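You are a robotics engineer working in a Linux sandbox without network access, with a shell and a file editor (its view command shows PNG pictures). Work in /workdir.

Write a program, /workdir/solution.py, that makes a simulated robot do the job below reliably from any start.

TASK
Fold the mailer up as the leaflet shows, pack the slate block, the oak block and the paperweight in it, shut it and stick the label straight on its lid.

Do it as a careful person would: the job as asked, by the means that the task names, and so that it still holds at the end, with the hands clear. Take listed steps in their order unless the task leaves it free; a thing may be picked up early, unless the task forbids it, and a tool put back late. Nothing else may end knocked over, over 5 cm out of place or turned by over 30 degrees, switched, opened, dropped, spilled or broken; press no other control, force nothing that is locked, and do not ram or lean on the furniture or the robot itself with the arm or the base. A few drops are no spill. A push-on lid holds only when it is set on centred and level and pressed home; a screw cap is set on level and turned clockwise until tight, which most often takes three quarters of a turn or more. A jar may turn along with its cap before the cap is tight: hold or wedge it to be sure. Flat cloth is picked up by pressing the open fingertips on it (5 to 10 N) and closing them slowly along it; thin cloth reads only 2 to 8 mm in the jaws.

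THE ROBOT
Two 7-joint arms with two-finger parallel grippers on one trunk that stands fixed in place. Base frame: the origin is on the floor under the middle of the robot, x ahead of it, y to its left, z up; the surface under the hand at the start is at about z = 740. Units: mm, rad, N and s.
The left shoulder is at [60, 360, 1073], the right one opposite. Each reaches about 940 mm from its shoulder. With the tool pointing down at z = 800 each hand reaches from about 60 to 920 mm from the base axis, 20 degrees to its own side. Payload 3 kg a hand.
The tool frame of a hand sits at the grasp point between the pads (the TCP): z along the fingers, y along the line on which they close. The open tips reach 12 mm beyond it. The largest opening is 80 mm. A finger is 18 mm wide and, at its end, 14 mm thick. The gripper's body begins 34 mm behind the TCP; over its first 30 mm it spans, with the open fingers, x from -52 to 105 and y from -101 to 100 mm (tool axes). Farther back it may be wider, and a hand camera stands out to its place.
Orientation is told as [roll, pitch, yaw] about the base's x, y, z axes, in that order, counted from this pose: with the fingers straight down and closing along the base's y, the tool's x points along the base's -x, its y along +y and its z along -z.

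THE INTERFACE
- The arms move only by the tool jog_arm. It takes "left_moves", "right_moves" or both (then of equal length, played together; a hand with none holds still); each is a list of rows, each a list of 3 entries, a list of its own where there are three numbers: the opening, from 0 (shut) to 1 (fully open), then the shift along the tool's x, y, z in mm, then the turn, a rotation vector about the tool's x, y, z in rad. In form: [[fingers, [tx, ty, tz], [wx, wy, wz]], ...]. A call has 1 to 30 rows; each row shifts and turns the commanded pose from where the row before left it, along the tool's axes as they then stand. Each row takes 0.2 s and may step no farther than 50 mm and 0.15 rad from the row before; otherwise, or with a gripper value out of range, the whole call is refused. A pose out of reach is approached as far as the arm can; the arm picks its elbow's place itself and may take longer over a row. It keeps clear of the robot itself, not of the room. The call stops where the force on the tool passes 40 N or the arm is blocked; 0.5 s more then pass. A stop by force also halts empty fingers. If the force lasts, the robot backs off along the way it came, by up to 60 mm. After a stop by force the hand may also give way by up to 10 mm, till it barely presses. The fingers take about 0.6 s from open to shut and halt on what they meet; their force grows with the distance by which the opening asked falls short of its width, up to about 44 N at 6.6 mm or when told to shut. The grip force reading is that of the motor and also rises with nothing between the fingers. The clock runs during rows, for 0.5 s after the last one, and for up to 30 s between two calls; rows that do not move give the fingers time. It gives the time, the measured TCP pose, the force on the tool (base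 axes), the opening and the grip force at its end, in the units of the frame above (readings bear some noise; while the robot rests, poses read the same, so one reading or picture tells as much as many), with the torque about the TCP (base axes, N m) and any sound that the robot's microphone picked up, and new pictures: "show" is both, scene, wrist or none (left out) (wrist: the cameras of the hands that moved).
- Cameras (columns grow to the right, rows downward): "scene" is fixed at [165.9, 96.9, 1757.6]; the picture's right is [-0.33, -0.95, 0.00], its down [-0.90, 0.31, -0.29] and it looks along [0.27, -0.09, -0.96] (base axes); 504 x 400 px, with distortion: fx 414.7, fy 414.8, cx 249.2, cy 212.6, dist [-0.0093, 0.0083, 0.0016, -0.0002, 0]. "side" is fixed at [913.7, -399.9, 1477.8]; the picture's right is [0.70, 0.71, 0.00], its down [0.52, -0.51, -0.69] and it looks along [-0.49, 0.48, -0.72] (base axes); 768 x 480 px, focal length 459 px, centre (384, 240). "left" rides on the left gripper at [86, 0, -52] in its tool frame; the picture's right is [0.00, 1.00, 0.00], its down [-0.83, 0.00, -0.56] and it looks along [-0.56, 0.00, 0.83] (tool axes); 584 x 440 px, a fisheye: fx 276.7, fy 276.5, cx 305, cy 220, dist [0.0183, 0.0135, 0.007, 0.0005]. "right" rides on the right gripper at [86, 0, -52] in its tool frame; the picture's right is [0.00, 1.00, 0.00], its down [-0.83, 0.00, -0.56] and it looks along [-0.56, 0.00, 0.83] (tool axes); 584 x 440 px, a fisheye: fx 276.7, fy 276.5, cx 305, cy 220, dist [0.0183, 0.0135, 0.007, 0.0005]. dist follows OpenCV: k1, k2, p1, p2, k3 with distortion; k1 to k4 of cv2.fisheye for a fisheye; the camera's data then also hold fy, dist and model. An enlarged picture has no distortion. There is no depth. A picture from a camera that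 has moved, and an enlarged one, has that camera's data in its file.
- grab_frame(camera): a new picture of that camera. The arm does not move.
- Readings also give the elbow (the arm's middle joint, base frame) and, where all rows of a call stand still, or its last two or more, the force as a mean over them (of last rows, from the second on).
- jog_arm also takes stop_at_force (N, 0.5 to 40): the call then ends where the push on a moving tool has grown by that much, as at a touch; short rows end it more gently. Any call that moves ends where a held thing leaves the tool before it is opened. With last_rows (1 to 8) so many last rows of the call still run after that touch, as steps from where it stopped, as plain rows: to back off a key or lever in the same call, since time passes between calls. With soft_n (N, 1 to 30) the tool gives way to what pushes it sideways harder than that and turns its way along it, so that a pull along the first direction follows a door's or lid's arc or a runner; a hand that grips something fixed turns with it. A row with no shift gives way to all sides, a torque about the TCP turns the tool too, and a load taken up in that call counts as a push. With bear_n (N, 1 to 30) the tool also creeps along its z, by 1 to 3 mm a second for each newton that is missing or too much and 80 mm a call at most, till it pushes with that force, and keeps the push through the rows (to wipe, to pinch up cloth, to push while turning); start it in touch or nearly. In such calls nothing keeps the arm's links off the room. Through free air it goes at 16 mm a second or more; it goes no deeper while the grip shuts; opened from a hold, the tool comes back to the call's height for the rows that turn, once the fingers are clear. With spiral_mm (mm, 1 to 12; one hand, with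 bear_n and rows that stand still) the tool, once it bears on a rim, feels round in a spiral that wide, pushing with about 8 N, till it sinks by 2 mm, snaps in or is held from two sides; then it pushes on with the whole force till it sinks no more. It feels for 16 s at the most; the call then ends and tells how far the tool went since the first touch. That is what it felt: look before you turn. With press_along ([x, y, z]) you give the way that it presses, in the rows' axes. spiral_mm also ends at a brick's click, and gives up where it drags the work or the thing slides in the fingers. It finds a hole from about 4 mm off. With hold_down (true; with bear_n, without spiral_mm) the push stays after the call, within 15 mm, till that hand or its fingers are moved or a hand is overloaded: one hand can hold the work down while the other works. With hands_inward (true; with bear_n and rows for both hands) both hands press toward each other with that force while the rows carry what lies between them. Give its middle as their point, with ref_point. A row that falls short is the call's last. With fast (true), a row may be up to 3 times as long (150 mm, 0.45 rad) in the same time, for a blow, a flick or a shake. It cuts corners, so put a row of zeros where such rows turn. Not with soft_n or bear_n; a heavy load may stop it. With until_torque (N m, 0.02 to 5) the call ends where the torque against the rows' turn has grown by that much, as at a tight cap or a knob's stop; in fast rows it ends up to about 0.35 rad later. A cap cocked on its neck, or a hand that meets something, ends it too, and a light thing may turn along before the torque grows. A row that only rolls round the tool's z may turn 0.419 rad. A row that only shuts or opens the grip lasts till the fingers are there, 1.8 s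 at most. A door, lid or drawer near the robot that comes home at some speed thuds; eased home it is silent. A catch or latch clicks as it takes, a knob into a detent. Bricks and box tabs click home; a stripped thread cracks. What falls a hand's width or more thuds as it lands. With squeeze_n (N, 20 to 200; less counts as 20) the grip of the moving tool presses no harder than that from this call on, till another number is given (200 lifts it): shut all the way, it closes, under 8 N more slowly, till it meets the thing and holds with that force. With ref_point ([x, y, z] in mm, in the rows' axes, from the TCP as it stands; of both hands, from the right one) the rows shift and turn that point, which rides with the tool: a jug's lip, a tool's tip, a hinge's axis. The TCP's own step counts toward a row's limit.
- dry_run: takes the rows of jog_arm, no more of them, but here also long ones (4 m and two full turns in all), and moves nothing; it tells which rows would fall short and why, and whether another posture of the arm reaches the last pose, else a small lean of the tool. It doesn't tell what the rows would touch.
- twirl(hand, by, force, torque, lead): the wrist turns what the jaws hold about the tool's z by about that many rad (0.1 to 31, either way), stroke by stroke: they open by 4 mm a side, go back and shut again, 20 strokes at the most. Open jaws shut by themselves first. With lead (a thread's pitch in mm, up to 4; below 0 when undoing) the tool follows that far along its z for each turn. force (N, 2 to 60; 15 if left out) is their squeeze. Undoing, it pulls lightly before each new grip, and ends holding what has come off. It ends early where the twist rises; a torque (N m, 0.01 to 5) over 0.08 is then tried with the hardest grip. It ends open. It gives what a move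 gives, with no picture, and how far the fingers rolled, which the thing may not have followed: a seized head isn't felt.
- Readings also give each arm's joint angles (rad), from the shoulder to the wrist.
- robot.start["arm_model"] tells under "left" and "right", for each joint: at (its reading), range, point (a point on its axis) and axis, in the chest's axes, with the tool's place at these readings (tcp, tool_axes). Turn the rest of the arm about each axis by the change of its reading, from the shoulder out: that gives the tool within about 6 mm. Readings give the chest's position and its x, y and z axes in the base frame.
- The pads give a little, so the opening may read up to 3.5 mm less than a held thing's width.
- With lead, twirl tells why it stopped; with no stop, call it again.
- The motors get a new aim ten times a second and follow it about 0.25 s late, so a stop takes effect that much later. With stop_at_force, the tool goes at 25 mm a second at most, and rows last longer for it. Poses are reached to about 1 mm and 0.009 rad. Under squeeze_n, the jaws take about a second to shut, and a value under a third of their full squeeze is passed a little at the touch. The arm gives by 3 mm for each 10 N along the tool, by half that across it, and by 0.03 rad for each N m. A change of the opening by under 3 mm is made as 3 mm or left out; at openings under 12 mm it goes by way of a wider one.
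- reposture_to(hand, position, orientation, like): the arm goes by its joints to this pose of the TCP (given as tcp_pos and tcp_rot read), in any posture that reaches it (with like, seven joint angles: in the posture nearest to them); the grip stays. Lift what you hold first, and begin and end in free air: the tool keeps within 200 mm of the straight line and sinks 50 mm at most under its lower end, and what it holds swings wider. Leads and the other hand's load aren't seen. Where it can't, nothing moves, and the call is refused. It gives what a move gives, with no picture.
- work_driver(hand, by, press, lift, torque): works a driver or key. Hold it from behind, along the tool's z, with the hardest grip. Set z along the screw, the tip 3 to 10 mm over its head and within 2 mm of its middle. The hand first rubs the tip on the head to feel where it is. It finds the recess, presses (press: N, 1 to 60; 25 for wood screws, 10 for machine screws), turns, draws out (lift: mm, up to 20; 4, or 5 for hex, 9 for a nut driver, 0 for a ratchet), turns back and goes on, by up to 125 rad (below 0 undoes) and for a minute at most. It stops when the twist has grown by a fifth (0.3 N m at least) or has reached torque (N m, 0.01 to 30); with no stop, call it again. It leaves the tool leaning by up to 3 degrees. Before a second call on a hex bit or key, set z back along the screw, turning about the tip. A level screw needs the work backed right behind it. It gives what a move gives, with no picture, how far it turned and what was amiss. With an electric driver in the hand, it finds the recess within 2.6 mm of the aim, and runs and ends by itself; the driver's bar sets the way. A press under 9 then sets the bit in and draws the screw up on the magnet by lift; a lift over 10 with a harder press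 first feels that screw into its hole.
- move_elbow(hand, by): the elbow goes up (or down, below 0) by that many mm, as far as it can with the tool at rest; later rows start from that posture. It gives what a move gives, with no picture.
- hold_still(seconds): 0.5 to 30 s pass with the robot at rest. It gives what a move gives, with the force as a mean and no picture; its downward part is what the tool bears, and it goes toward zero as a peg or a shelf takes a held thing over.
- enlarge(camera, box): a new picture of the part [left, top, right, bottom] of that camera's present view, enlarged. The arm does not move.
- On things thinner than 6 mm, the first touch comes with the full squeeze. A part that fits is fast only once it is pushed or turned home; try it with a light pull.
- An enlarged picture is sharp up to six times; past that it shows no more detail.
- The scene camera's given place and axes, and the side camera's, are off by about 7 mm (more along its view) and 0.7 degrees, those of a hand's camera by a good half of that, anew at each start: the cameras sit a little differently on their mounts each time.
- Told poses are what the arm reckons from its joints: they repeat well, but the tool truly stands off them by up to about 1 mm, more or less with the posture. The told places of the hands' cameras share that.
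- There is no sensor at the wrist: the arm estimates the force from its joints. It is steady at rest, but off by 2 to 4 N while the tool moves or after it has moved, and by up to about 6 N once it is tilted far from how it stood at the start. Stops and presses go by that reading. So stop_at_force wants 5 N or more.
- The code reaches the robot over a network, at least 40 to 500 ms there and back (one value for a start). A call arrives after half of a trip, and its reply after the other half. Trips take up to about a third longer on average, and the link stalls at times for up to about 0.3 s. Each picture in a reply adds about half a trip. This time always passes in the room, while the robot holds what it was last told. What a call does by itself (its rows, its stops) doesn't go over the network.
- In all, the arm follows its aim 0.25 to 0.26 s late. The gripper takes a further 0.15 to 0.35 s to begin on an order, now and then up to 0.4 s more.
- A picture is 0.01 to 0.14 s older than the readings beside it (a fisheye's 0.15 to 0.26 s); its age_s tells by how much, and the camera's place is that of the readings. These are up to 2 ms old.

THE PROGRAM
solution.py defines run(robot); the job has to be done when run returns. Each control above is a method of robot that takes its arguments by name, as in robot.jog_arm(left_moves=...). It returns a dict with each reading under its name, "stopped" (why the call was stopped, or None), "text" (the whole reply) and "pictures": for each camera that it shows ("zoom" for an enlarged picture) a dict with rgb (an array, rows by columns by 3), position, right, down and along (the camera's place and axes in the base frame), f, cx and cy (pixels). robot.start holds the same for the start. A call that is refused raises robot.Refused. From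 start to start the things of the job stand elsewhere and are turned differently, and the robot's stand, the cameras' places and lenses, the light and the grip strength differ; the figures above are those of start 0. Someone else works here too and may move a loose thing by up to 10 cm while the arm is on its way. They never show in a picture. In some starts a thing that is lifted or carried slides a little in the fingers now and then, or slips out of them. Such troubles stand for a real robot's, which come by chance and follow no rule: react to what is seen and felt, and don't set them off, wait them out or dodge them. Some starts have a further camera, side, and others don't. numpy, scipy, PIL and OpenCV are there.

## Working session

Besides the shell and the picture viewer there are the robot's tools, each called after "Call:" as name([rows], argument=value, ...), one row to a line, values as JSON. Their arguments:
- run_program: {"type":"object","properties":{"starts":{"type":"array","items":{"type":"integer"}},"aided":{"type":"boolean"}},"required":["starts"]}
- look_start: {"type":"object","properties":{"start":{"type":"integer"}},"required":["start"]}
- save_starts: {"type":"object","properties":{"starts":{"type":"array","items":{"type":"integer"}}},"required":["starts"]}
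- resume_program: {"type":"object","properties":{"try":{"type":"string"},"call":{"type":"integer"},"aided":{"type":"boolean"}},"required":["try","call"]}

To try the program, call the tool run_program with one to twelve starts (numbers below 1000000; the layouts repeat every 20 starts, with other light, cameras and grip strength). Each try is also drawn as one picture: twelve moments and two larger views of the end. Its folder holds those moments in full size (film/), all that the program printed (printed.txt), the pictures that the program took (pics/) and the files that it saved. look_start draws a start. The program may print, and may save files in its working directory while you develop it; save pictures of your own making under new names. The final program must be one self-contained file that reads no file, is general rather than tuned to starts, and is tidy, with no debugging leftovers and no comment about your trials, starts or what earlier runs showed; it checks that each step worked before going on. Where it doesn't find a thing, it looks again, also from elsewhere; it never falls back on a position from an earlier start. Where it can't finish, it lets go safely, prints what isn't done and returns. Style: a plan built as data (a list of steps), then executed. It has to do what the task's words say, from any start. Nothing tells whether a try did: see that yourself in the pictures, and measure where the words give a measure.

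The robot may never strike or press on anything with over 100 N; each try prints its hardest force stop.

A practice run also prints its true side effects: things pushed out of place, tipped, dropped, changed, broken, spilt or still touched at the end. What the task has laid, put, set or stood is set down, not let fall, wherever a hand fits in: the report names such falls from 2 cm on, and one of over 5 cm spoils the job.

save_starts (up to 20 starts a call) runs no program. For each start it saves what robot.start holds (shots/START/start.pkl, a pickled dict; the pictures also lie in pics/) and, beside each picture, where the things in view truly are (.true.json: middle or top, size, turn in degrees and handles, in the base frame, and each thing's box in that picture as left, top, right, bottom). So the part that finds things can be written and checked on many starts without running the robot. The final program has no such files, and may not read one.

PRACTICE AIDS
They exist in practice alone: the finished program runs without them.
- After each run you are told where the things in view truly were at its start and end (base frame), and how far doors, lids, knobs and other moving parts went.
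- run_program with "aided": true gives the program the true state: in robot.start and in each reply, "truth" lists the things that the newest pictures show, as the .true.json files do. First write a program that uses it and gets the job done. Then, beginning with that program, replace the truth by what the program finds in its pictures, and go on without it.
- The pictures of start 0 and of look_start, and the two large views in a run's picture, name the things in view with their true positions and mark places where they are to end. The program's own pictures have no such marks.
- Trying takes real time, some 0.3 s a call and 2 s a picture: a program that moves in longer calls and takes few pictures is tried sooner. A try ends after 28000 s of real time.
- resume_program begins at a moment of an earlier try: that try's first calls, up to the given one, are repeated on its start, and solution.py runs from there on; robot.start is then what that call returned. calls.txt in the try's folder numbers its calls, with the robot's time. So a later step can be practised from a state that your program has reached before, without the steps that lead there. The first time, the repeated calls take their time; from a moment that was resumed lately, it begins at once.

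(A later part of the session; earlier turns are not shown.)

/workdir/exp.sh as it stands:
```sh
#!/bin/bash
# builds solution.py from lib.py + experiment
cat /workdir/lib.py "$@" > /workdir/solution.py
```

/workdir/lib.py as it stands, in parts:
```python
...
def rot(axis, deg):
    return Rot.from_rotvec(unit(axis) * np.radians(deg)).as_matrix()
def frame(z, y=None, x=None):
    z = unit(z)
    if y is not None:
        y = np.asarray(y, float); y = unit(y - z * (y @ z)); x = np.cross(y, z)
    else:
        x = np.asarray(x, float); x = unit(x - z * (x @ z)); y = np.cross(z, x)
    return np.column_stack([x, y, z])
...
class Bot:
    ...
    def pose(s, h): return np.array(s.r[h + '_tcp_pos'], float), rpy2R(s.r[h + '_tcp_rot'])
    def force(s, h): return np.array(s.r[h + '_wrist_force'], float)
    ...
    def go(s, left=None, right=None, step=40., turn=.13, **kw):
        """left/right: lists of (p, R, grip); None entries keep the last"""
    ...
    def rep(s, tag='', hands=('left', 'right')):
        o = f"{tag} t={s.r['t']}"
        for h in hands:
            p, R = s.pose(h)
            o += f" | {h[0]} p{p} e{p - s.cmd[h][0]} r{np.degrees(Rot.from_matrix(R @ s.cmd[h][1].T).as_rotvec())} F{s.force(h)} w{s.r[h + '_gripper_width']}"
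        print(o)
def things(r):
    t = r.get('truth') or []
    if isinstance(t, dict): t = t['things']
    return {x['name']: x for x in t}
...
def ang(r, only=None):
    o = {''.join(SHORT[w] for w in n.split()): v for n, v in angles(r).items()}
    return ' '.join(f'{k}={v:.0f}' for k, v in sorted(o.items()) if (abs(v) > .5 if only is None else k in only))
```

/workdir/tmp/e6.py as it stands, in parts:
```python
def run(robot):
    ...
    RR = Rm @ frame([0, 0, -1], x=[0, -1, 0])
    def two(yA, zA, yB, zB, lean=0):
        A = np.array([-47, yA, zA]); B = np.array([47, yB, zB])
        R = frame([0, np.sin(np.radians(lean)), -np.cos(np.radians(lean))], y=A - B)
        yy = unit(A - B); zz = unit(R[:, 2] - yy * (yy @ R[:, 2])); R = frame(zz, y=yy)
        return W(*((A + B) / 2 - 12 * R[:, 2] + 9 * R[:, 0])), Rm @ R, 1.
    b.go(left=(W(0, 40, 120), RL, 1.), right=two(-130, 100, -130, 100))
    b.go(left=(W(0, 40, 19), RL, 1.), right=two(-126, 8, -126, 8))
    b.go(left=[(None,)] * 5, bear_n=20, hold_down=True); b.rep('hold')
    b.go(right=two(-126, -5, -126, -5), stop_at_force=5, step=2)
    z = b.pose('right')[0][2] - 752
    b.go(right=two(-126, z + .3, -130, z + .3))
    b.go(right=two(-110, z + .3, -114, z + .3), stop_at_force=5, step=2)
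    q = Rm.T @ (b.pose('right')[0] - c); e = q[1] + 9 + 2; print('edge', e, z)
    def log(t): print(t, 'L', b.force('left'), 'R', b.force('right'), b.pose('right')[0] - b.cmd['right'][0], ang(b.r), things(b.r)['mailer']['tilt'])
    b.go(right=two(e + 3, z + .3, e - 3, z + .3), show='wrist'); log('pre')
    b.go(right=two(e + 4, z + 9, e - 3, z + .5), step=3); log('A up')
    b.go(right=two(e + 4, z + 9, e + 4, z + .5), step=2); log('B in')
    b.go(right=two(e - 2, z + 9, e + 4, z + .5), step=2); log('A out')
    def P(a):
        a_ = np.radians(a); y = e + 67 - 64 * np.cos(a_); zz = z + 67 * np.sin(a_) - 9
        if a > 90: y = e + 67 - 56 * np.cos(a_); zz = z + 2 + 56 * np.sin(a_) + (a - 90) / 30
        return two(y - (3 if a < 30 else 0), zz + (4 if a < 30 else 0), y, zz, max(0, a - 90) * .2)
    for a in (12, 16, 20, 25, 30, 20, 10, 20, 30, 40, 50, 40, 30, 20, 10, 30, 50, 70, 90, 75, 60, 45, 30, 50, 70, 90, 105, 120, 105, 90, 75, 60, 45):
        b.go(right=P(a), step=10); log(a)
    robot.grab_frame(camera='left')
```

Call:
run_program(starts=[16], aided=true)

```text
start 16: the program ran to its end; ended at 52 s after 44 calls; force stops 1, the hardest at 40 N; side effects: gift mailer is still touched; picture: runs/010_start16/film.png
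truly, at the start (base frame, mm): mailer middle [525.0, 28.0, 741.0], turned -2.0 degrees; slate block middle [704.0, -99.0, 748.0], turned -112.0 degrees; mailer inside top [525.0, 32.0, 743.0], turned -2.0 degrees; oak block middle [647.0, -202.0, 748.0], turned -29.0 degrees; paperweight middle [492.0, -184.0, 749.0], turned -17.0 degrees; label middle [697.0, 447.0, 815.0], turned -111.0 degrees; mailer right lid wing middle [638.0, 192.0, 741.0], turned to 0.0 degrees (shut 90.0, open 0.0); mailer front wall middle [522.0, -57.0, 741.0], turned to 0.0 degrees (shut 90.0, open 0.0); mailer tuck flap middle [534.0, 276.0, 741.0], turned to -0.0 degrees (shut 90.0, open 0.0); mailer lid middle [531.0, 196.0, 741.0], turned to -0.0 degrees (shut 90.0, open 0.0); mailer right front ear middle [635.0, -59.0, 741.0], turned to -0.0 degrees (shut 90.0, open 0.0); mailer right back ear middle [641.0, 108.0, 741.0], turned to 0.0 degrees (shut 90.0, open 0.0); mailer back wall middle [528.0, 113.0, 741.0], turned to -0.0 degrees (shut 90.0, open 0.0); mailer left front ear middle [409.0, -51.0, 741.0], turned to -0.0 degrees (shut 90.0, open 0.0); label feeder middle [735.0, 433.0, 777.0], turned -111.0 degrees; silver polish tin lid middle [605.0, -500.0, 879.0], turned -90.0 degrees
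truly, at the end (base frame, mm): mailer middle [528.0, 41.0, 741.0], turned -3.0 degrees; slate block middle [704.0, -99.0, 748.0], turned -112.0 degrees; mailer inside top [528.0, 45.0, 743.0], turned -3.0 degrees; oak block middle [647.0, -202.0, 748.0], turned -29.0 degrees; paperweight middle [492.0, -184.0, 749.0], turned -17.0 degrees; label middle [697.0, 447.0, 815.0], turned -111.0 degrees; mailer front wall middle [523.0, -44.0, 742.0], turned to 0.1 degrees (shut 90.0, open 0.0); mailer back wall middle [533.0, 126.0, 741.0], turned to 0.0 degrees (shut 90.0, open 0.0); mailer left front ear middle [411.0, -36.0, 742.0], turned to 0.0 degrees (shut 90.0, open 0.0); mailer left back ear middle [420.0, 130.0, 742.0], turned to 0.0 degrees (shut 90.0, open 0.0); mailer right front ear middle [636.0, -49.0, 742.0], turned to 0.0 degrees (shut 90.0, open 0.0); mailer left outer wall middle [401.0, 48.0, 742.0], turned to 0.0 degrees (shut 90.0, open 0.0); mailer right back ear middle [645.0, 118.0, 742.0], turned to 0.0 degrees (shut 90.0, open 0.0); mailer right outer wall middle [655.0, 34.0, 742.0], turned to 0.0 degrees (shut 90.0, open 0.0); mailer lid middle [537.0, 209.0, 741.0], turned to -0.0 degrees (shut 90.0, open 0.0); mailer left wall top middle [364.0, 50.0, 742.0], turned to -0.0 degrees (shut 90.0, open 0.0)
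truly, parts that move: mailer right lid wing turns from 90 (shut) to 0 (open) degrees: 0 at the start, 0 to 0 on the way, 0 at the end; mailer front wall turns from 90 (shut) to 0 (open) degrees: 0 at the start, 0 to 0.1 on the way, 0.1 at the end; mailer tuck flap turns from 90 (shut) to 0 (open) degrees: -0 at the start, -0 to -0 on the way, -0 at the end; mailer lid turns from 90 (shut) to 0 (open) degrees: -0 at the start, -0 to -0 on the way, -0 at the end; mailer right front ear turns from 90 (shut) to 0 (open) degrees: -0 at the start, -0 to -0 on the way, 0 at the end; mailer right back ear turns from 90 (shut) to 0 (open) degrees: 0 at the start, 0 to 0 on the way, 0 at the end; mailer back wall turns from 90 (shut) to 0 (open) degrees: -0 at the start, -0 to -0 on the way, 0 at the end; mailer left front ear turns from 90 (shut) to 0 (open) degrees: -0 at the start, -0 to -0 on the way, 0 at the end
ter the stop); the commanded pose is now the measured one
hold t=6.1 | l p[527.1  66.4 758.4] e[0. 0. 0.] r[0. 0. 0.] F[-0.1 -0.1  1.2] w79.9 | r p[ 520.1 -107.5  759.5] e[-0.2 -0.6 -0.5] r[-0.2  0.   0. ] F[ 1.1 -0.2  0.8] w79.9
edge -110.27623607053516 0.0
pre L [ 0.5 -0.4 -0.3] R [ 1.  -1.9  2.3] [-0.3 -0.7 -0.2]  0
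A up L [ 0.6 -0.8 -1. ] R [ 0.5 -0.3  2.3] [-0.5 -0.   0.3]  0
B in L [ 0.3 -0.4 -0.3] R [-2.7  0.   4. ] [-0.6 -0.5 -0. ]  0
A out L [ 0.5 -0.4 -0.7] R [-1.7  2.   4.2] [-0.1 -0.2  0.1]  0
12 L [ 0.6 -0.8 -1.1] R [0.6 0.  0.1] [ 0.1 -0.8 -0.7]  0
16 L [ 0.5 -0.9 -0.7] R [ 0.7  0.7 -0.6] [-0.3 -0.7 -0.7]  0
20 L [ 0.5 -0.7 -1. ] R [ 0.7  0.7 -0.2] [-0.2 -0.3 -0.2]  0
25 L [ 0.5 -0.6 -1.2] R [1.6 0.9 0.3] [-0.5 -0.1 -0.4]  0
30 L [ 0.5 -0.7 -1.1] R [ 0.5  0.7 -0.6] [-0.  -0.8 -0.1]  0
20 L [ 0.3 -0.7 -0.8] R [0.2 0.6 0.2] [-0.4 -0.3 -0.4]  0
10 L [ 0.2 -0.8 -0.8] R [0.1 0.2 0.9] [-1.  -0.4 -0.3]  0
20 L [ 0.4 -0.8 -0.9] R [-0.2 -0.9 -0.3] [-1.  -0.7 -1.1]  0
30 L [ 0.4 -0.7 -0.9] R [ 0.9  0.  -0.9] [-0.3 -0.1 -0.5]  0
40 L [ 0.4 -0.9 -0.8] R [-0.3  0.   0. ] [-0.5 -0.6 -0.3]  0
50 L [ 0.4 -1.  -0.6] R [ 0.1 -0.2 -0.9] [-0.4 -0.1 -0.8]  0
40 L [ 0.3 -0.7 -0.4] R [ 0.1  0.8 -0.8] [-1.  -0.8 -0.2]  0
30 L [ 0.1 -0.9  0.1] R [-0.2  1.9  0.9] [-0.8 -0.1 -0.2]  0
20 L [ 0.1 -0.4  0.4] R [-0.1 -0.6 -0.1] [-0.4 -0.   0.1]  0
10 L [ 0.4 -1.3 -0.4] R [ 0.3 -0.6 -1. ] [-0.4 -0.3 -0.1]  0
30 L [ 0.1 -0.7 -0.2] R [ 0.3 -0.7  0.2] [-0.4 -0.3 -0.3]  0
50 L [-0.1 -1.2 -0.2] R [-0.2  0.3 -0.2] [-0.3 -0.4 -0.5]  0
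70 L [ 0.1 -0.9 -0.5] R [-0.3  0.5  0.3] [-0.5 -0.5 -0.1]  0
90 L [ 0.  -1.2 -0.3] R [-0.4 -0.7 -0.2] [-0.5 -0.9 -1.1]  0
75 L [ 0.1 -0.8 -0.4] R [0.5 1.1 1. ] [-0.1 -0.7 -0.8]  0
60 L [-0.2 -0.7  0. ] R [-0.1  0.7 -0.1] [-0.6 -0.1 -0.4]  0
45 L [ 0.  -0.9 -0.7] R [ 0.6  0.7 -0.4] [-0.7 -0.6 -1. ]  0
30 L [-0.3 -0.6  0.2] R [0.7 0.8 0.5] [-0.3 -0.3  0.4]  0
50 L [ 0.2 -1.  -0.7] R [ 0.3  0.4 -1.3] [-0.5 -0.3 -0.7]  0
70 L [ 0.2 -1.1 -0.3] R [0.1 1.2 0.4] [-0.3 -0.6 -0.6]  0
90 L [-0.1 -0.7 -0.3] R [ 0.   0.1 -0.4] [-1.  -0.1 -0.7]  0
105 L [ 0.  -0.5 -0.5] R [-0.1  0.7  0.7] [ 0.1 -0.5 -0.7]  0
120 L [-0.1 -0.8 -0.1] R [0.2 0.4 0.9] [-0.8 -0.5 -0.6]  0
105 L [-0.1 -0.6 -0.7] R [0.4 1.1 0.4] [-0.3 -0.3 -0.4]  0
90 L [ 0.3 -0.3 -0.4] R [-0.5 -0.2 -0.7] [-0.1 -1.  -0.4]  0
75 L [ 0.3 -0.1 -0.2] R [ 0.   1.6 -0.1] [-0.5 -0.1 -0.1]  0
60 L [ 0.2 -0.4 -0.1] R [ 0.1  0.1 -0.9] [-0.1 -0.2 -0.3]  0
45 L [ 0.5 -0.5 -1.1] R [ 0.4  0.9 -0.2] [-0.9  0.3 -0.2]  0
```

```bash
cd /workdir; head -12 $(ls -d runs/* | tail -1)/printed.txt
```

```text
STOP stopped in row 3 (left hand): the force on the tool passed its limit at 40 N (the readings are from after the stop); the commanded pose is now the measured one
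hold t=6.1 | l p[527.1  66.4 758.4] e[0. 0. 0.] r[0. 0. 0.] F[-0.1 -0.1  1.2] w79.9 | r p[ 520.1 -107.5  759.5] e[-0.2 -0.6 -0.5] r[-0.2  0.   0. ] F[ 1.1 -0.2  0.8] w79.9
edge -110.27623607053516 0.0
pre L [ 0.5 -0.4 -0.3] R [ 1.  -1.9  2.3] [-0.3 -0.7 -0.2]  0
A up L [ 0.6 -0.8 -1. ] R [ 0.5 -0.3  2.3] [-0.5 -0.   0.3]  0
B in L [ 0.3 -0.4 -0.3] R [-2.7  0.   4. ] [-0.6 -0.5 -0. ]  0
A out L [ 0.5 -0.4 -0.7] R [-1.7  2.   4.2] [-0.1 -0.2  0.1]  0
12 L [ 0.6 -0.8 -1.1] R [0.6 0.  0.1] [ 0.1 -0.8 -0.7]  0
16 L [ 0.5 -0.9 -0.7] R [ 0.7  0.7 -0.6] [-0.3 -0.7 -0.7]  0
20 L [ 0.5 -0.7 -1. ] R [ 0.7  0.7 -0.2] [-0.2 -0.3 -0.2]  0
25 L [ 0.5 -0.6 -1.2] R [1.6 0.9 0.3] [-0.5 -0.1 -0.4]  0
30 L [ 0.5 -0.7 -1.1] R [ 0.5  0.7 -0.6] [-0.  -0.8 -0.1]  0
```

```bash
cd /workdir; sed -i "s/bear_n=20/bear_n=14/; s/b.go(right=P(a), step=10); log(a)/b.go(right=P(a), step=10); log(a)\n        if a == 30 and 'F' not in ang(b.r): return/" tmp/e6.py; sed -i "s/print(t, 'L', b.force('left'), 'R'/print(t, 'R'/" tmp/e6.py; ./exp.sh tmp/e6.py
```

```text
(no output)
```

Call:
run_program(starts=[16], aided=true)

```text
start 16: the program ran to its end; ended at 24 s after 19 calls; force stops 0; side effects: gift mailer is still touched; picture: runs/011_start16/film.png
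truly, at the start (base frame, mm): mailer middle [525.0, 28.0, 741.0], turned -2.0 degrees; slate block middle [704.0, -99.0, 748.0], turned -112.0 degrees; mailer inside top [525.0, 32.0, 743.0], turned -2.0 degrees; oak block middle [647.0, -202.0, 748.0], turned -29.0 degrees; paperweight middle [492.0, -184.0, 749.0], turned -17.0 degrees; label middle [697.0, 447.0, 815.0], turned -111.0 degrees; mailer right lid wing middle [638.0, 192.0, 741.0], turned to 0.0 degrees (shut 90.0, open 0.0); mailer front wall middle [522.0, -57.0, 741.0], turned to 0.0 degrees (shut 90.0, open 0.0); mailer tuck flap middle [534.0, 276.0, 741.0], turned to -0.0 degrees (shut 90.0, open 0.0); mailer lid middle [531.0, 196.0, 741.0], turned to -0.0 degrees (shut 90.0, open 0.0); mailer right front ear middle [635.0, -59.0, 741.0], turned to -0.0 degrees (shut 90.0, open 0.0); mailer right back ear middle [641.0, 108.0, 741.0], turned to 0.0 degrees (shut 90.0, open 0.0); mailer back wall middle [528.0, 113.0, 741.0], turned to -0.0 degrees (shut 90.0, open 0.0); mailer left front ear middle [409.0, -51.0, 741.0], turned to -0.0 degrees (shut 90.0, open 0.0); label feeder middle [735.0, 433.0, 777.0], turned -111.0 degrees; silver polish tin lid middle [605.0, -500.0, 879.0], turned -90.0 degrees
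truly, at the end (base frame, mm): mailer middle [526.0, 28.0, 741.0], turned -2.0 degrees; slate block middle [704.0, -99.0, 748.0], turned -112.0 degrees; mailer inside top [526.0, 32.0, 743.0], turned -2.0 degrees; oak block middle [647.0, -202.0, 748.0], turned -29.0 degrees; paperweight middle [492.0, -184.0, 749.0], turned -17.0 degrees; label middle [697.0, 447.0, 815.0], turned -111.0 degrees; mailer front wall middle [524.0, -57.0, 742.0], turned to 0.1 degrees (shut 90.0, open 0.0); mailer back wall middle [529.0, 113.0, 742.0], turned to 0.0 degrees (shut 90.0, open 0.0); mailer left front ear middle [411.0, -52.0, 742.0], turned to -0.0 degrees (shut 90.0, open 0.0); mailer left back ear middle [417.0, 115.0, 742.0], turned to 0.2 degrees (shut 90.0, open 0.0); mailer right back ear middle [642.0, 107.0, 742.0], turned to 0.1 degrees (shut 90.0, open 0.0); mailer right front ear middle [636.0, -60.0, 742.0], turned to -0.0 degrees (shut 90.0, open 0.0); mailer lid middle [532.0, 196.0, 742.0], turned to -0.0 degrees (shut 90.0, open 0.0); mailer left outer wall middle [399.0, 32.0, 742.0], turned to 0.3 degrees (shut 90.0, open 0.0); mailer right outer wall middle [653.0, 23.0, 742.0], turned to 0.3 degrees (shut 90.0, open 0.0); mailer left lid wing middle [425.0, 199.0, 742.0], turned to 0.0 degrees (shut 90.0, open 0.0)
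truly, parts that move: mailer right lid wing turns from 90 (shut) to 0 (open) degrees: 0 at the start, 0 to 0 on the way, 0 at the end; mailer front wall turns from 90 (shut) to 0 (open) degrees: 0 at the start, 0 to 13 on the way, 0.1 at the end; mailer tuck flap turns from 90 (shut) to 0 (open) degrees: -0 at the start, -0 to -0 on the way, -0 at the end; mailer lid turns from 90 (shut) to 0 (open) degrees: -0 at the start, -0 to -0 on the way, -0 at the end; mailer right front ear turns from 90 (shut) to 0 (open) degrees: -0 at the start, -0 to -0 on the way, -0 at the end; mailer right back ear turns from 90 (shut) to 0 (open) degrees: 0 at the start, 0 to 0.1 on the way, 0.1 at the end; mailer back wall turns from 90 (shut) to 0 (open) degrees: -0 at the start, -0 to 3.4 on the way, 0 at the end; mailer left front ear turns from 90 (shut) to 0 (open) degrees: -0 at the start, -0 to -0 on the way, -0 at the end
hold t=6.4 | l p[527.1  66.  758.1] e[ 0.7 -2.  -0.9] r[ 0.2 -0.1  0.2] F[-3.   3.7 14.9] w79.9 | r p[ 519.4 -106.7  760. ] e[-0.9  0.2  0. ] r[0.  0.1 0.2] F[0.1 0.1 1. ] w79.9
edge -119.87038800991849 0.0
pre R [ 2.3 -4.7  0.7] [ 0.5 -2.6  0.1]  0
A up R [ 1.3 -4.4 -0.3] [-0.1 -2.7 -0.2] B=1 F=6 1
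B in R [ 0.2 -5.6  0.2] [ 0.1 -3.1  0.1] F=3 0
A out R [ 0.1 -5.   0.6] [ 0.1 -2.4  0.1] F=3 0
12 R [ 2.7 -5.3 -0.7] [ 0.3 -2.9 -0.9] F=5 0
16 R [ 3.2 -5.9 -0.8] [-0.  -3.8 -1.5] B=1 F=7 1
20 R [ 2.1 -5.9 -1.3] [ 0.1 -4.3 -0.8] B=2 F=8 2
25 R [ 3.6 -7.7  0.6] [ 0.1 -5.4 -1.3] B=3 F=9 3
30 R [  0.2 -10.8   0.6] [-0.4 -6.2 -1.1] B=3 F=13 lO=1 3
20 R [ 0.9 -2.6 -0.5] [ 0.2 -2.7 -0.5] B=2 F=7 lO=1 1
10 R [ 1.4 -2.4  0.6] [ 0.  -0.9 -0.5] F=1 lO=1 0
20 R [ 1.  -6.9 -1.1] [-0.3 -2.7 -1. ] B=1 F=7 lO=1 1
30 R [ 0.9  0.3 -0.2] [-0.6 -0.2  0. ]  0
```

```bash
cd /workdir
cat > tmp/e7.py <<'E'
def run(robot):
    b = Bot(robot); T = things(robot.start)
    m = T['mailer']; c = np.array(m['centre']); c[2] = 740; Rm = rot([0,0,1], m['yaw'])
    W = lambda *p: c + Rm @ np.array(p, float)
    RL = Rm @ frame([0, -np.sin(.6), -np.cos(.6)], x=[0, 1, 0])
    def pad(y, z, lean=0, g=25):
        R = rot([1, 0, 0], lean) @ rot([0, 0, 1], g) @ frame([0, 0, -1], x=[0, -1, 0])
        s = -np.sign(R[0, 1])
        return W(*(np.array([78, y, z]) - R @ [-8.5, 40 * s, 12])), Rm @ R, 1.
    b.go(left=(W(30, 15, 120), RL, 1.), right=pad(-130, 100))
    b.go(left=(W(30, 15, 19), RL, 1.), right=pad(-126, 8))
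    b.go(left=[(None,)] * 5, bear_n=14, hold_down=True); b.rep('hold')
    b.go(right=pad(-126, -5), stop_at_force=5, step=2)
    z = b.pose('right')[0][2] - 752
    b.go(right=pad(-126, z + .3))
    b.go(right=pad(-110, z + .3), stop_at_force=5, step=2)
    e = (Rm.T @ (b.pose('right')[0] - pad(0, 0)[0]))[1]; print('edge', e, z)
    def log(t): print(t, 'R', b.force('right'), b.pose('right')[0] - b.cmd['right'][0], ang(b.r), things(b.r)['mailer']['tilt'])
    b.go(right=pad(e + 3, z + .3), show='wrist'); log('pre')
    def P(a):
        a_ = np.radians(a); y = e + 67 - 64 * np.cos(a_); zz = z + .3 + 64 * np.sin(a_) + np.interp(a, [0, 30, 90], [0, -1, -10])
        if a > 90: y = e + 67 - 56 * np.cos(a_); zz = z + 2 + 56 * np.sin(a_) + (a - 90) / 30
        return pad(y, zz, max(0, a - 90) * .2, np.interp(a, [45, 90], [25, 0]))
    for a in (5, 10, 15, 20, 25, 30, 40, 50, 70, 90, 75, 60, 45, 30, 60, 90, 105, 120, 105, 90, 75, 60, 45):
        b.go(right=P(a), step=10); log(a)
        if a == 30 and 'F' not in ang(b.r): return
    robot.grab_frame(camera='left')
E
./exp.sh tmp/e7.py
```

```text
(no output)
```

Call:
run_program(starts=[16], aided=true)

```text
start 16: the program ran to its end; ended at 18 s after 13 calls; force stops 0; side effects: gift mailer is still touched; picture: runs/012_start16/film.png
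truly, at the start (base frame, mm): mailer middle [525.0, 28.0, 741.0], turned -2.0 degrees; slate block middle [704.0, -99.0, 748.0], turned -112.0 degrees; mailer inside top [525.0, 32.0, 743.0], turned -2.0 degrees; oak block middle [647.0, -202.0, 748.0], turned -29.0 degrees; paperweight middle [492.0, -184.0, 749.0], turned -17.0 degrees; label middle [697.0, 447.0, 815.0], turned -111.0 degrees; mailer right lid wing middle [638.0, 192.0, 741.0], turned to 0.0 degrees (shut 90.0, open 0.0); mailer front wall middle [522.0, -57.0, 741.0], turned to 0.0 degrees (shut 90.0, open 0.0); mailer tuck flap middle [534.0, 276.0, 741.0], turned to -0.0 degrees (shut 90.0, open 0.0); mailer lid middle [531.0, 196.0, 741.0], turned to -0.0 degrees (shut 90.0, open 0.0); mailer right front ear middle [635.0, -59.0, 741.0], turned to -0.0 degrees (shut 90.0, open 0.0); mailer right back ear middle [641.0, 108.0, 741.0], turned to 0.0 degrees (shut 90.0, open 0.0); mailer back wall middle [528.0, 113.0, 741.0], turned to -0.0 degrees (shut 90.0, open 0.0); mailer left front ear middle [409.0, -51.0, 741.0], turned to -0.0 degrees (shut 90.0, open 0.0); label feeder middle [735.0, 433.0, 777.0], turned -111.0 degrees; silver polish tin lid middle [605.0, -500.0, 879.0], turned -90.0 degrees
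truly, at the end (base frame, mm): mailer middle [526.0, 26.0, 741.0], turned -2.0 degrees; slate block middle [704.0, -99.0, 748.0], turned -112.0 degrees; mailer inside top [526.0, 30.0, 743.0], turned -2.0 degrees; oak block middle [647.0, -202.0, 748.0], turned -29.0 degrees; paperweight middle [492.0, -184.0, 749.0], turned -17.0 degrees; label middle [697.0, 447.0, 815.0], turned -111.0 degrees; mailer right front ear middle [635.0, -61.0, 742.0], turned to 0.0 degrees (shut 90.0, open 0.0); mailer back wall middle [529.0, 111.0, 741.0], turned to 0.0 degrees (shut 90.0, open 0.0); mailer right outer wall middle [653.0, 22.0, 741.0], turned to 0.0 degrees (shut 90.0, open 0.0); mailer front wall middle [523.0, -58.0, 741.0], turned to 0.0 degrees (shut 90.0, open 0.0); mailer right back ear middle [641.0, 106.0, 742.0], turned to 0.0 degrees (shut 90.0, open 0.0); mailer right wall top middle [690.0, 20.0, 742.0], turned to -0.0 degrees (shut 90.0, open 0.0); mailer right inner wall middle [725.0, 19.0, 742.0], turned to -0.0 degrees (shut 90.0, open 0.0); mailer lid middle [532.0, 195.0, 742.0], turned to -0.0 degrees (shut 90.0, open 0.0); mailer left outer wall middle [399.0, 31.0, 742.0], turned to 0.0 degrees (shut 90.0, open 0.0); mailer left back ear middle [416.0, 114.0, 742.0], turned to 0.0 degrees (shut 90.0, open 0.0)
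truly, parts that move: mailer right lid wing turns from 90 (shut) to 0 (open) degrees: 0 at the start, 0 to 0 on the way, 0 at the end; mailer front wall turns from 90 (shut) to 0 (open) degrees: 0 at the start, 0 to 12.1 on the way, 0 at the end; mailer tuck flap turns from 90 (shut) to 0 (open) degrees: -0 at the start, -0 to -0 on the way, -0 at the end; mailer lid turns from 90 (shut) to 0 (open) degrees: -0 at the start, -0 to -0 on the way, -0 at the end; mailer right front ear turns from 90 (shut) to 0 (open) degrees: -0 at the start, -0 to -0 on the way, 0 at the end; mailer right back ear turns from 90 (shut) to 0 (open) degrees: 0 at the start, 0 to 0 on the way, 0 at the end; mailer back wall turns from 90 (shut) to 0 (open) degrees: -0 at the start, -0 to -0 on the way, 0 at the end; mailer left front ear turns from 90 (shut) to 0 (open) degrees: -0 at the start, -0 to -0 on the way, -0 at the end
hold t=7.0 | l p[556.3  39.8 758.1] e[ 0.8 -2.1 -0.9] r[ 0.1 -0.1 -0.1] F[-0.4  4.5 13.1] w79.9 | r p[638.3 -92.9 760.2] e[-0.4 -0.1  0.2] r[ 0.2 -0.1 -0.1] F[ 0.5 -0.8  0.6] w79.9
edge -120.14204691391662 0.0
pre R [ 0.4 -6.   1.1] [ 0.3 -2.6 -0.2]  0
5 R [ 1.3 -5.3 -1.2] [ 0.6 -2.5 -1.1] F=4 0
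10 R [ 0.  -3.5 -1.8] [ 0.5 -2.9 -1.1] F=8 0
15 R [-0.3 -4.1 -1.4] [ 0.3 -3.2 -1.6] F=12 0
20 R [-0.3  0.8  0.3] [0.2 0.5 0.4]  0
25 R [-0.7  0.  -0.2] [-0.1  0.1 -0. ]  0
30 R [ 0.2  0.4 -0.6] [-0.   0.2  0.2]  0
```

```bash
cd /workdir; python3 - <<'E'
s=open('tmp/e7.py').read()
i=s.index("    def P(a):")
s=s[:i]+'''    def P(a, pre=3):
        a_ = np.radians(a); r = 67 - np.interp(a, [0, 25, 60, 90], [pre, pre, 3, 3]); y = e + 67 - r * np.cos(a_); zz = z + .3 + 66 * np.sin(a_) + np.interp(a, [0, 30, 90], [0, -1, -12])
        if a > 90: y = e + 67 - 56 * np.cos(a_); zz = z + 2 + 56 * np.sin(a_) + (a - 90) / 30
        return pad(y, zz, max(0, a - 90) * .2, np.interp(a, [45, 90], [25, 0]))
    b.go(right=P(10)); log(10)
    for i in range(3):
        b.r = robot.hold_still(seconds=4); log('wait')
        print(things(b.r)['mailer front wall']['now'])
    b.go(right=[pad(e - 5, 12), pad(e - 5, z + .2), P(0, 6)]); log('pre6')
    b.go(right=[P(a, 6) for a in (6, 14, 22, 30, 40)]); log(40)
    if 'F' not in ang(b.r): return
    for a in (30, 20, 10, 40, 55, 70, 90, 75, 60, 45, 30, 60, 90, 105, 120, 105, 90, 75, 60, 45):
        b.go(right=P(a), step=10); log(a)
'''
open('tmp/e8.py','w').write(s)
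E
./exp.sh tmp/e8.py
```

```text
(no output)
```

Call:
run_program(starts=[16], aided=true)

```text
start 16: the program ran to its end; ended at 30 s after 13 calls; force stops 1, the hardest at 40 N; side effects: gift mailer is still touched; picture: runs/013_start16/film.png
truly, at the start (base frame, mm): mailer middle [525.0, 28.0, 741.0], turned -2.0 degrees; slate block middle [704.0, -99.0, 748.0], turned -112.0 degrees; mailer inside top [525.0, 32.0, 743.0], turned -2.0 degrees; oak block middle [647.0, -202.0, 748.0], turned -29.0 degrees; paperweight middle [492.0, -184.0, 749.0], turned -17.0 degrees; label middle [697.0, 447.0, 815.0], turned -111.0 degrees; mailer right lid wing middle [638.0, 192.0, 741.0], turned to 0.0 degrees (shut 90.0, open 0.0); mailer front wall middle [522.0, -57.0, 741.0], turned to 0.0 degrees (shut 90.0, open 0.0); mailer tuck flap middle [534.0, 276.0, 741.0], turned to -0.0 degrees (shut 90.0, open 0.0); mailer lid middle [531.0, 196.0, 741.0], turned to -0.0 degrees (shut 90.0, open 0.0); mailer right front ear middle [635.0, -59.0, 741.0], turned to -0.0 degrees (shut 90.0, open 0.0); mailer right back ear middle [641.0, 108.0, 741.0], turned to 0.0 degrees (shut 90.0, open 0.0); mailer back wall middle [528.0, 113.0, 741.0], turned to -0.0 degrees (shut 90.0, open 0.0); mailer left front ear middle [409.0, -51.0, 741.0], turned to -0.0 degrees (shut 90.0, open 0.0); label feeder middle [735.0, 433.0, 777.0], turned -111.0 degrees; silver polish tin lid middle [605.0, -500.0, 879.0], turned -90.0 degrees
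truly, at the end (base frame, mm): mailer middle [526.0, 28.0, 741.0], turned -1.0 degrees; slate block middle [704.0, -99.0, 748.0], turned -112.0 degrees; mailer inside top [526.0, 32.0, 743.0], turned -1.0 degrees; oak block middle [647.0, -202.0, 748.0], turned -29.0 degrees; paperweight middle [492.0, -184.0, 749.0], turned -17.0 degrees; label middle [697.0, 447.0, 815.0], turned -111.0 degrees; mailer right front ear middle [637.0, -58.0, 742.0], turned to 0.0 degrees (shut 90.0, open 0.0); mailer back wall middle [528.0, 113.0, 742.0], turned to 0.0 degrees (shut 90.0, open 0.0); mailer right outer wall middle [653.0, 25.0, 742.0], turned to 0.0 degrees (shut 90.0, open 0.0); mailer front wall middle [524.0, -57.0, 742.0], turned to 0.2 degrees (shut 90.0, open 0.0); mailer right back ear middle [641.0, 109.0, 742.0], turned to 0.0 degrees (shut 90.0, open 0.0); mailer right wall top middle [690.0, 24.0, 742.0], turned to -0.0 degrees (shut 90.0, open 0.0); mailer right inner wall middle [726.0, 23.0, 742.0], turned to -0.0 degrees (shut 90.0, open 0.0); mailer left outer wall middle [399.0, 31.0, 742.0], turned to 0.0 degrees (shut 90.0, open 0.0); mailer lid middle [530.0, 196.0, 742.0], turned to -0.0 degrees (shut 90.0, open 0.0); mailer left back ear middle [416.0, 114.0, 742.0], turned to 0.0 degrees (shut 90.0, open 0.0)
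truly, parts that move: mailer right lid wing turns from 90 (shut) to 0 (open) degrees: 0 at the start, 0 to 0 on the way, 0 at the end; mailer front wall turns from 90 (shut) to 0 (open) degrees: 0 at the start, 0 to 8.3 on the way, 0.2 at the end; mailer tuck flap turns from 90 (shut) to 0 (open) degrees: -0 at the start, -0 to -0 on the way, -0 at the end; mailer lid turns from 90 (shut) to 0 (open) degrees: -0 at the start, -0 to -0 on the way, -0 at the end; mailer right front ear turns from 90 (shut) to 0 (open) degrees: -0 at the start, -0 to -0 on the way, 0 at the end; mailer right back ear turns from 90 (shut) to 0 (open) degrees: 0 at the start, 0 to 0 on the way, 0 at the end; mailer back wall turns from 90 (shut) to 0 (open) degrees: -0 at the start, -0 to -0 on the way, 0 at the end; mailer left front ear turns from 90 (shut) to 0 (open) degrees: -0 at the start, -0 to -0 on the way, -0 at the end
hold t=6.8 | l p[556.2  39.7 758.1] e[ 0.7 -2.2 -0.9] r[ 0.2 -0.2 -0. ] F[-0.4  4.6 13.4] w79.9 | r p[638.1 -92.8 760.4] e[-0.6  0.   0.4] r[-0.2  0.1 -0.3] F[ 0.7 -0.9  1. ] w79.9
edge -119.84571961548113 0.20000000000004547
pre R [ 1.1 -7.8  2.3] [ 0.3 -3.1  0.1]  0
10 R [ 0.5 -6.2 -2. ] [ 0.4 -3.2 -1.2] F=8 0
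wait R [ 0.7 -5.8 -2. ] [ 0.5 -3.1 -1.1] F=8 0
8.3
wait R [ 0.9 -5.8 -2. ] [ 0.6 -3.  -1.1] F=8 0
8.3
wait R [ 1.  -5.7 -2. ] [ 0.6 -3.  -1.1] F=8 0
8.3
STOP stopped in row 3 (right hand): the force on the tool passed its limit at 40 N (the readings are from after the stop); the commanded pose is now the measured one
pre6 R [0.3 0.6 0.9] [0. 0. 0.]  0
40 R [-0.3 -0.6 -0.5] [ 0.4 -0.4 -0.7]  0
```

```bash
cd /workdir; python3 - <<'E'
s=open('tmp/e8.py').read()
i=s.index("    b.go(right=P(10)); log(10)"); j=s.index("    if 'F' not in ang(b.r): return")
s=s[:i]+'''    b.go(right=P(0, 6), step=1); log('pre6')
    for a in (8, 16, 24, 32, 40):
        b.go(right=P(a, 6), step=3); log(a)
'''+s[j:]
s=s.replace("for a in (30, 20, 10, 40, 55, 70, 90, 75, 60, 45, 30, 60, 90, 105, 120, 105, 90, 75, 60, 45):\n        b.go(right=P(a), step=10); log(a)","last = 40\n    for a in (55, 70, 90, 75, 60, 45, 30, 60, 90, 105, 120, 105, 90, 75, 60, 45):\n        b.go(right=[P(x) for x in np.linspace(last, a, 6)[1:]], step=10); log(a); last = a")
open('tmp/e8.py','w').write(s)
E
./exp.sh tmp/e8.py
```

```text
(no output)
```

Call:
run_program(starts=[16], aided=true)

```text
start 16: the program ran to its end; ended at 21 s after 13 calls; force stops 0; side effects: gift mailer is still touched; picture: runs/014_start16/film.png
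truly, at the start (base frame, mm): mailer middle [525.0, 28.0, 741.0], turned -2.0 degrees; slate block middle [704.0, -99.0, 748.0], turned -112.0 degrees; mailer inside top [525.0, 32.0, 743.0], turned -2.0 degrees; oak block middle [647.0, -202.0, 748.0], turned -29.0 degrees; paperweight middle [492.0, -184.0, 749.0], turned -17.0 degrees; label middle [697.0, 447.0, 815.0], turned -111.0 degrees; mailer right lid wing middle [638.0, 192.0, 741.0], turned to 0.0 degrees (shut 90.0, open 0.0); mailer front wall middle [522.0, -57.0, 741.0], turned to 0.0 degrees (shut 90.0, open 0.0); mailer tuck flap middle [534.0, 276.0, 741.0], turned to -0.0 degrees (shut 90.0, open 0.0); mailer lid middle [531.0, 196.0, 741.0], turned to -0.0 degrees (shut 90.0, open 0.0); mailer right front ear middle [635.0, -59.0, 741.0], turned to -0.0 degrees (shut 90.0, open 0.0); mailer right back ear middle [641.0, 108.0, 741.0], turned to 0.0 degrees (shut 90.0, open 0.0); mailer back wall middle [528.0, 113.0, 741.0], turned to -0.0 degrees (shut 90.0, open 0.0); mailer left front ear middle [409.0, -51.0, 741.0], turned to -0.0 degrees (shut 90.0, open 0.0); label feeder middle [735.0, 433.0, 777.0], turned -111.0 degrees; silver polish tin lid middle [605.0, -500.0, 879.0], turned -90.0 degrees
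truly, at the end (base frame, mm): mailer middle [526.0, 27.0, 741.0], turned -2.0 degrees; slate block middle [704.0, -99.0, 748.0], turned -112.0 degrees; mailer inside top [526.0, 31.0, 743.0], turned -2.0 degrees; oak block middle [647.0, -202.0, 748.0], turned -29.0 degrees; paperweight middle [492.0, -184.0, 749.0], turned -17.0 degrees; label middle [697.0, 447.0, 815.0], turned -111.0 degrees; mailer right front ear middle [636.0, -60.0, 742.0], turned to 0.0 degrees (shut 90.0, open 0.0); mailer back wall middle [528.0, 112.0, 741.0], turned to 0.0 degrees (shut 90.0, open 0.0); mailer right outer wall middle [653.0, 23.0, 741.0], turned to 0.0 degrees (shut 90.0, open 0.0); mailer front wall middle [524.0, -58.0, 741.0], turned to 0.0 degrees (shut 90.0, open 0.0); mailer right back ear middle [641.0, 107.0, 742.0], turned to 0.0 degrees (shut 90.0, open 0.0); mailer right wall top middle [690.0, 22.0, 742.0], turned to -0.0 degrees (shut 90.0, open 0.0); mailer right inner wall middle [726.0, 21.0, 742.0], turned to -0.0 degrees (shut 90.0, open 0.0); mailer lid middle [531.0, 195.0, 742.0], turned to -0.0 degrees (shut 90.0, open 0.0); mailer left outer wall middle [399.0, 30.0, 742.0], turned to 0.1 degrees (shut 90.0, open 0.0); mailer left back ear middle [416.0, 114.0, 742.0], turned to 0.0 degrees (shut 90.0, open 0.0)
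truly, parts that move: mailer right lid wing turns from 90 (shut) to 0 (open) degrees: 0 at the start, 0 to 0 on the way, 0 at the end; mailer front wall turns from 90 (shut) to 0 (open) degrees: 0 at the start, 0 to 13.9 on the way, 0 at the end; mailer tuck flap turns from 90 (shut) to 0 (open) degrees: -0 at the start, -0 to -0 on the way, -0 at the end; mailer lid turns from 90 (shut) to 0 (open) degrees: -0 at the start, -0 to -0 on the way, -0 at the end; mailer right front ear turns from 90 (shut) to 0 (open) degrees: -0 at the start, -0 to -0 on the way, 0 at the end; mailer right back ear turns from 90 (shut) to 0 (open) degrees: 0 at the start, 0 to 0 on the way, 0 at the end; mailer back wall turns from 90 (shut) to 0 (open) degrees: -0 at the start, -0 to -0 on the way, 0 at the end; mailer left front ear turns from 90 (shut) to 0 (open) degrees: -0 at the start, -0 to -0 on the way, -0 at the end
hold t=7.0 | l p[556.   40.4 758.1] e[ 0.5 -1.5 -0.9] r[ 0.2 -0.1 -0.1] F[-1.   5.8 13. ] w79.9 | r p[638.2 -92.8 760.2] e[-0.5  0.   0.2] r[ 0.2 -0.1 -0.1] F[ 0.6 -0.6  0.7] w79.9
edge -119.5459023673754 0.0
pre R [ 0.7 -6.1  1.5] [ 0.5 -2.6 -0.1]  0
pre6 R [ 0.8 -7.7  0.9] [ 1.7 -4.4  0.1]  0
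8 R [ 1.9 -7.2 -0.6] [ 1.5 -4.7 -1. ] F=7 0
16 R [ 1.5 -9.4 -2.1] [ 1.7 -4.8 -1.8] F=14 0
24 R [ 0.8  1.1 -1.1] [-0.3  0.1  0.6]  0
32 R [ 1.4  1.  -0.1] [-0.2  0.  -0.2]  0
40 R [ 1.2  1.3 -0.3] [ 0.3  0.2 -0.3]  0
```

```bash
cd /workdir; python3 - <<'E'
s=open('tmp/e8.py').read()
i=s.index("    for a in (8, 16, 24, 32, 40):")
s=s[:i]+'''    for a in (4, 8, 12, 14, 16, 17, 18, 19, 20, 21, 22, 23, 24):
        b.go(right=[P(a, 6)] * 3, step=3)
        f = things(b.r)['mailer front wall']['now']; q = Rm.T @ (b.pose('right')[0] - pad(0, 0)[0])
        print(a, f, 'edge z', round(67 * np.sin(np.radians(f)), 1), 'finger', q, b.force('right'), b.r['right_ft_torque'])
        if a in (12, 18):
            from_ = robot.grab_frame(camera='right'); robot.enlarge(camera='right', box=[130, 230, 290, 380])
'''
open('tmp/e9.py','w').write(s)
E
./exp.sh tmp/e9.py
```

```text
(no output)
```

Call:
run_program(starts=[16], aided=true)

```text
start 16: the program ran to its end; ended at 32 s after 25 calls; force stops 0; side effects: gift mailer is still touched; picture: runs/015_start16/film.png
truly, at the start (base frame, mm): mailer middle [525.0, 28.0, 741.0], turned -2.0 degrees; slate block middle [704.0, -99.0, 748.0], turned -112.0 degrees; mailer inside top [525.0, 32.0, 743.0], turned -2.0 degrees; oak block middle [647.0, -202.0, 748.0], turned -29.0 degrees; paperweight middle [492.0, -184.0, 749.0], turned -17.0 degrees; label middle [697.0, 447.0, 815.0], turned -111.0 degrees; mailer right lid wing middle [638.0, 192.0, 741.0], turned to 0.0 degrees (shut 90.0, open 0.0); mailer front wall middle [522.0, -57.0, 741.0], turned to 0.0 degrees (shut 90.0, open 0.0); mailer tuck flap middle [534.0, 276.0, 741.0], turned to -0.0 degrees (shut 90.0, open 0.0); mailer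 lid middle [531.0, 196.0, 741.0], turned to -0.0 degrees (shut 90.0, open 0.0); mailer right front ear middle [635.0, -59.0, 741.0], turned to -0.0 degrees (shut 90.0, open 0.0); mailer right back ear middle [641.0, 108.0, 741.0], turned to 0.0 degrees (shut 90.0, open 0.0); mailer back wall middle [528.0, 113.0, 741.0], turned to -0.0 degrees (shut 90.0, open 0.0); mailer left front ear middle [409.0, -51.0, 741.0], turned to -0.0 degrees (shut 90.0, open 0.0); label feeder middle [735.0, 433.0, 777.0], turned -111.0 degrees; silver polish tin lid middle [605.0, -500.0, 879.0], turned -90.0 degrees
truly, at the end (base frame, mm): mailer middle [527.0, 26.0, 741.0], turned -1.0 degrees; slate block middle [704.0, -99.0, 748.0], turned -112.0 degrees; mailer inside top [527.0, 30.0, 743.0], turned -1.0 degrees; oak block middle [647.0, -202.0, 748.0], turned -29.0 degrees; paperweight middle [492.0, -184.0, 749.0], turned -17.0 degrees; label middle [697.0, 447.0, 815.0], turned -111.0 degrees; mailer right front ear middle [637.0, -60.0, 742.0], turned to 0.0 degrees (shut 90.0, open 0.0); mailer back wall middle [529.0, 111.0, 741.0], turned to 0.0 degrees (shut 90.0, open 0.0); mailer right outer wall middle [654.0, 23.0, 742.0], turned to 0.0 degrees (shut 90.0, open 0.0); mailer front wall middle [525.0, -59.0, 741.0], turned to 0.0 degrees (shut 90.0, open 0.0); mailer right back ear middle [642.0, 107.0, 742.0], turned to 0.0 degrees (shut 90.0, open 0.0); mailer right wall top middle [691.0, 22.0, 742.0], turned to -0.0 degrees (shut 90.0, open 0.0); mailer right inner wall middle [727.0, 21.0, 742.0], turned to -0.0 degrees (shut 90.0, open 0.0); mailer lid middle [531.0, 195.0, 742.0], turned to -0.0 degrees (shut 90.0, open 0.0); mailer left outer wall middle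 [400.0, 29.0, 742.0], turned to 0.0 degrees (shut 90.0, open 0.0); mailer left back ear middle [417.0, 113.0, 742.0], turned to 0.0 degrees (shut 90.0, open 0.0)
truly, parts that move: mailer right lid wing turns from 90 (shut) to 0 (open) degrees: 0 at the start, 0 to 0 on the way, 0 at the end; mailer front wall turns from 90 (shut) to 0 (open) degrees: 0 at the start, 0 to 14.1 on the way, 0 at the end; mailer tuck flap turns from 90 (shut) to 0 (open) degrees: -0 at the start, -0 to -0 on the way, -0 at the end; mailer lid turns from 90 (shut) to 0 (open) degrees: -0 at the start, -0 to -0 on the way, -0 at the end; mailer right front ear turns from 90 (shut) to 0 (open) degrees: -0 at the start, -0 to -0 on the way, 0 at the end; mailer right back ear turns from 90 (shut) to 0 (open) degrees: 0 at the start, 0 to 0 on the way, 0 at the end; mailer back wall turns from 90 (shut) to 0 (open) degrees: -0 at the start, -0 to -0 on the way, 0 at the end; mailer left front ear turns from 90 (shut) to 0 (open) degrees: -0 at the start, -0 to -0 on the way, -0 at the end
hold t=6.8 | l p[556.6  39.6 758.1] e[ 1.1 -2.3 -0.9] r[ 0.2 -0.1 -0.1] F[-0.7  4.7 13.9] w79.9 | r p[638.3 -93.  759.9] e[-0.4 -0.2 -0.1] r[ 0.3  0.1 -0.2] F[ 0.7 -0.9  0.7] w79.9
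edge -120.46629380971409 0.0
pre R [-1.1 -6.   1.7] [ 0.  -2.8 -0.1]  0
pre6 R [-0.7 -9.4  2. ] [ 0.9 -4.6 -0.2]  0
4 3.1 edge z 3.6 finger [   1.3 -118.7    3.9] [ 1.  -8.4  0.1] [-0.21, 0.0, 0.12]
8 6.8 edge z 7.9 finger [   1.2 -118.3    8. ] [ 1.5 -7.5 -0.3] [-0.18, -0.06, 0.1]
12 10.2 edge z 11.9 finger [   1.5 -117.7   12. ] [ 1.8 -7.9 -1.9] [-0.21, -0.17, 0.11]
14 12.1 edge z 14.0 finger [   1.5 -117.4   14.1] [ 1.1 -8.  -1.7] [-0.21, -0.13, 0.15]
16 13.7 edge z 15.9 finger [   1.6 -117.    15.9] [ 1.2 -8.3 -1.9] [-0.23, -0.16, 0.19]
17 14.1 edge z 16.3 finger [   1.1 -116.6   17.1] [ 0.6 -8.6 -1.6] [-0.24, -0.2, 0.22]
18 0.0 edge z 0.0 finger [   0.2 -111.6   20.1] [-0.2  0.   0.2] [-0.05, -0.17, -0.01]
19 0.0 edge z 0.0 finger [  -0.3 -111.8   21.2] [-0.1  0.1  0. ] [-0.04, -0.16, -0.01]
20 0.0 edge z 0.0 finger [  -0.1 -110.8   22.7] [ 0.  -0.1 -0.4] [-0.06, -0.18, -0.03]
21 0.0 edge z 0.0 finger [   0.2 -110.6   23. ] [ 0.   0.2 -0.2] [-0.11, -0.18, 0.0]
22 0.0 edge z 0.0 finger [   0.1 -110.4   23.9] [-0.1  0.1 -0.2] [-0.09, -0.19, -0.05]
23 0.0 edge z 0.0 finger [   0.  -109.2   25.1] [-0.2  0.2 -0.2] [-0.11, -0.17, -0.07]
24 0.0 edge z 0.0 finger [   1.  -109.5   26.3] [-0.1  0.2 -0.2] [-0.11, -0.15, -0.05]
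```

```bash
cd /workdir
python3 - <<'E'
s=open('tmp/e8.py').read()
s=s.replace("    b.go(left=[(None,)] * 5, bear_n=14, hold_down=True); b.rep('hold')","    b.go(left=(W(30, 15, 10), RL, 1.), stop_at_force=5, step=2)\n    b.go(left=[(None,)] * 5, bear_n=28, hold_down=True); b.rep('hold')")
i=s.index("    b.go(right=P(0, 6), step=1)")
s=s[:i]+'''    def log(a):
        f = things(b.r)['mailer front wall']['now']; q = Rm.T @ (b.pose('right')[0] - pad(0, 0)[0]); F = -Rm.T @ b.force('right'); t = np.radians(f)
        print(a, f, 'finger', q, 'F', F, 'Ft', round(F[1] * np.sin(t) + F[2] * np.cos(t), 1), b.force('left'))
    b.go(right=P(0, 12), step=1.5); log('pre')
    for a in (8, 16, 20, 24, 28, 32, 40):
        b.go(right=P(a, 12), step=3); log(a)
        if a > 10 and 'F' not in ang(b.r): return
    last = 40
    for a in (55, 70, 90, 80, 70, 60, 45, 30, 60, 90, 105, 120, 105, 90, 75, 60, 45):
        b.go(right=[P(x, 12 if a == 55 else 3) for x in np.linspace(last, a, 6)[1:]], step=10); log(a); last = a
'''
open('tmp/e9.py','w').write(s)
E
./exp.sh tmp/e9.py
```

```text
(no output)
```

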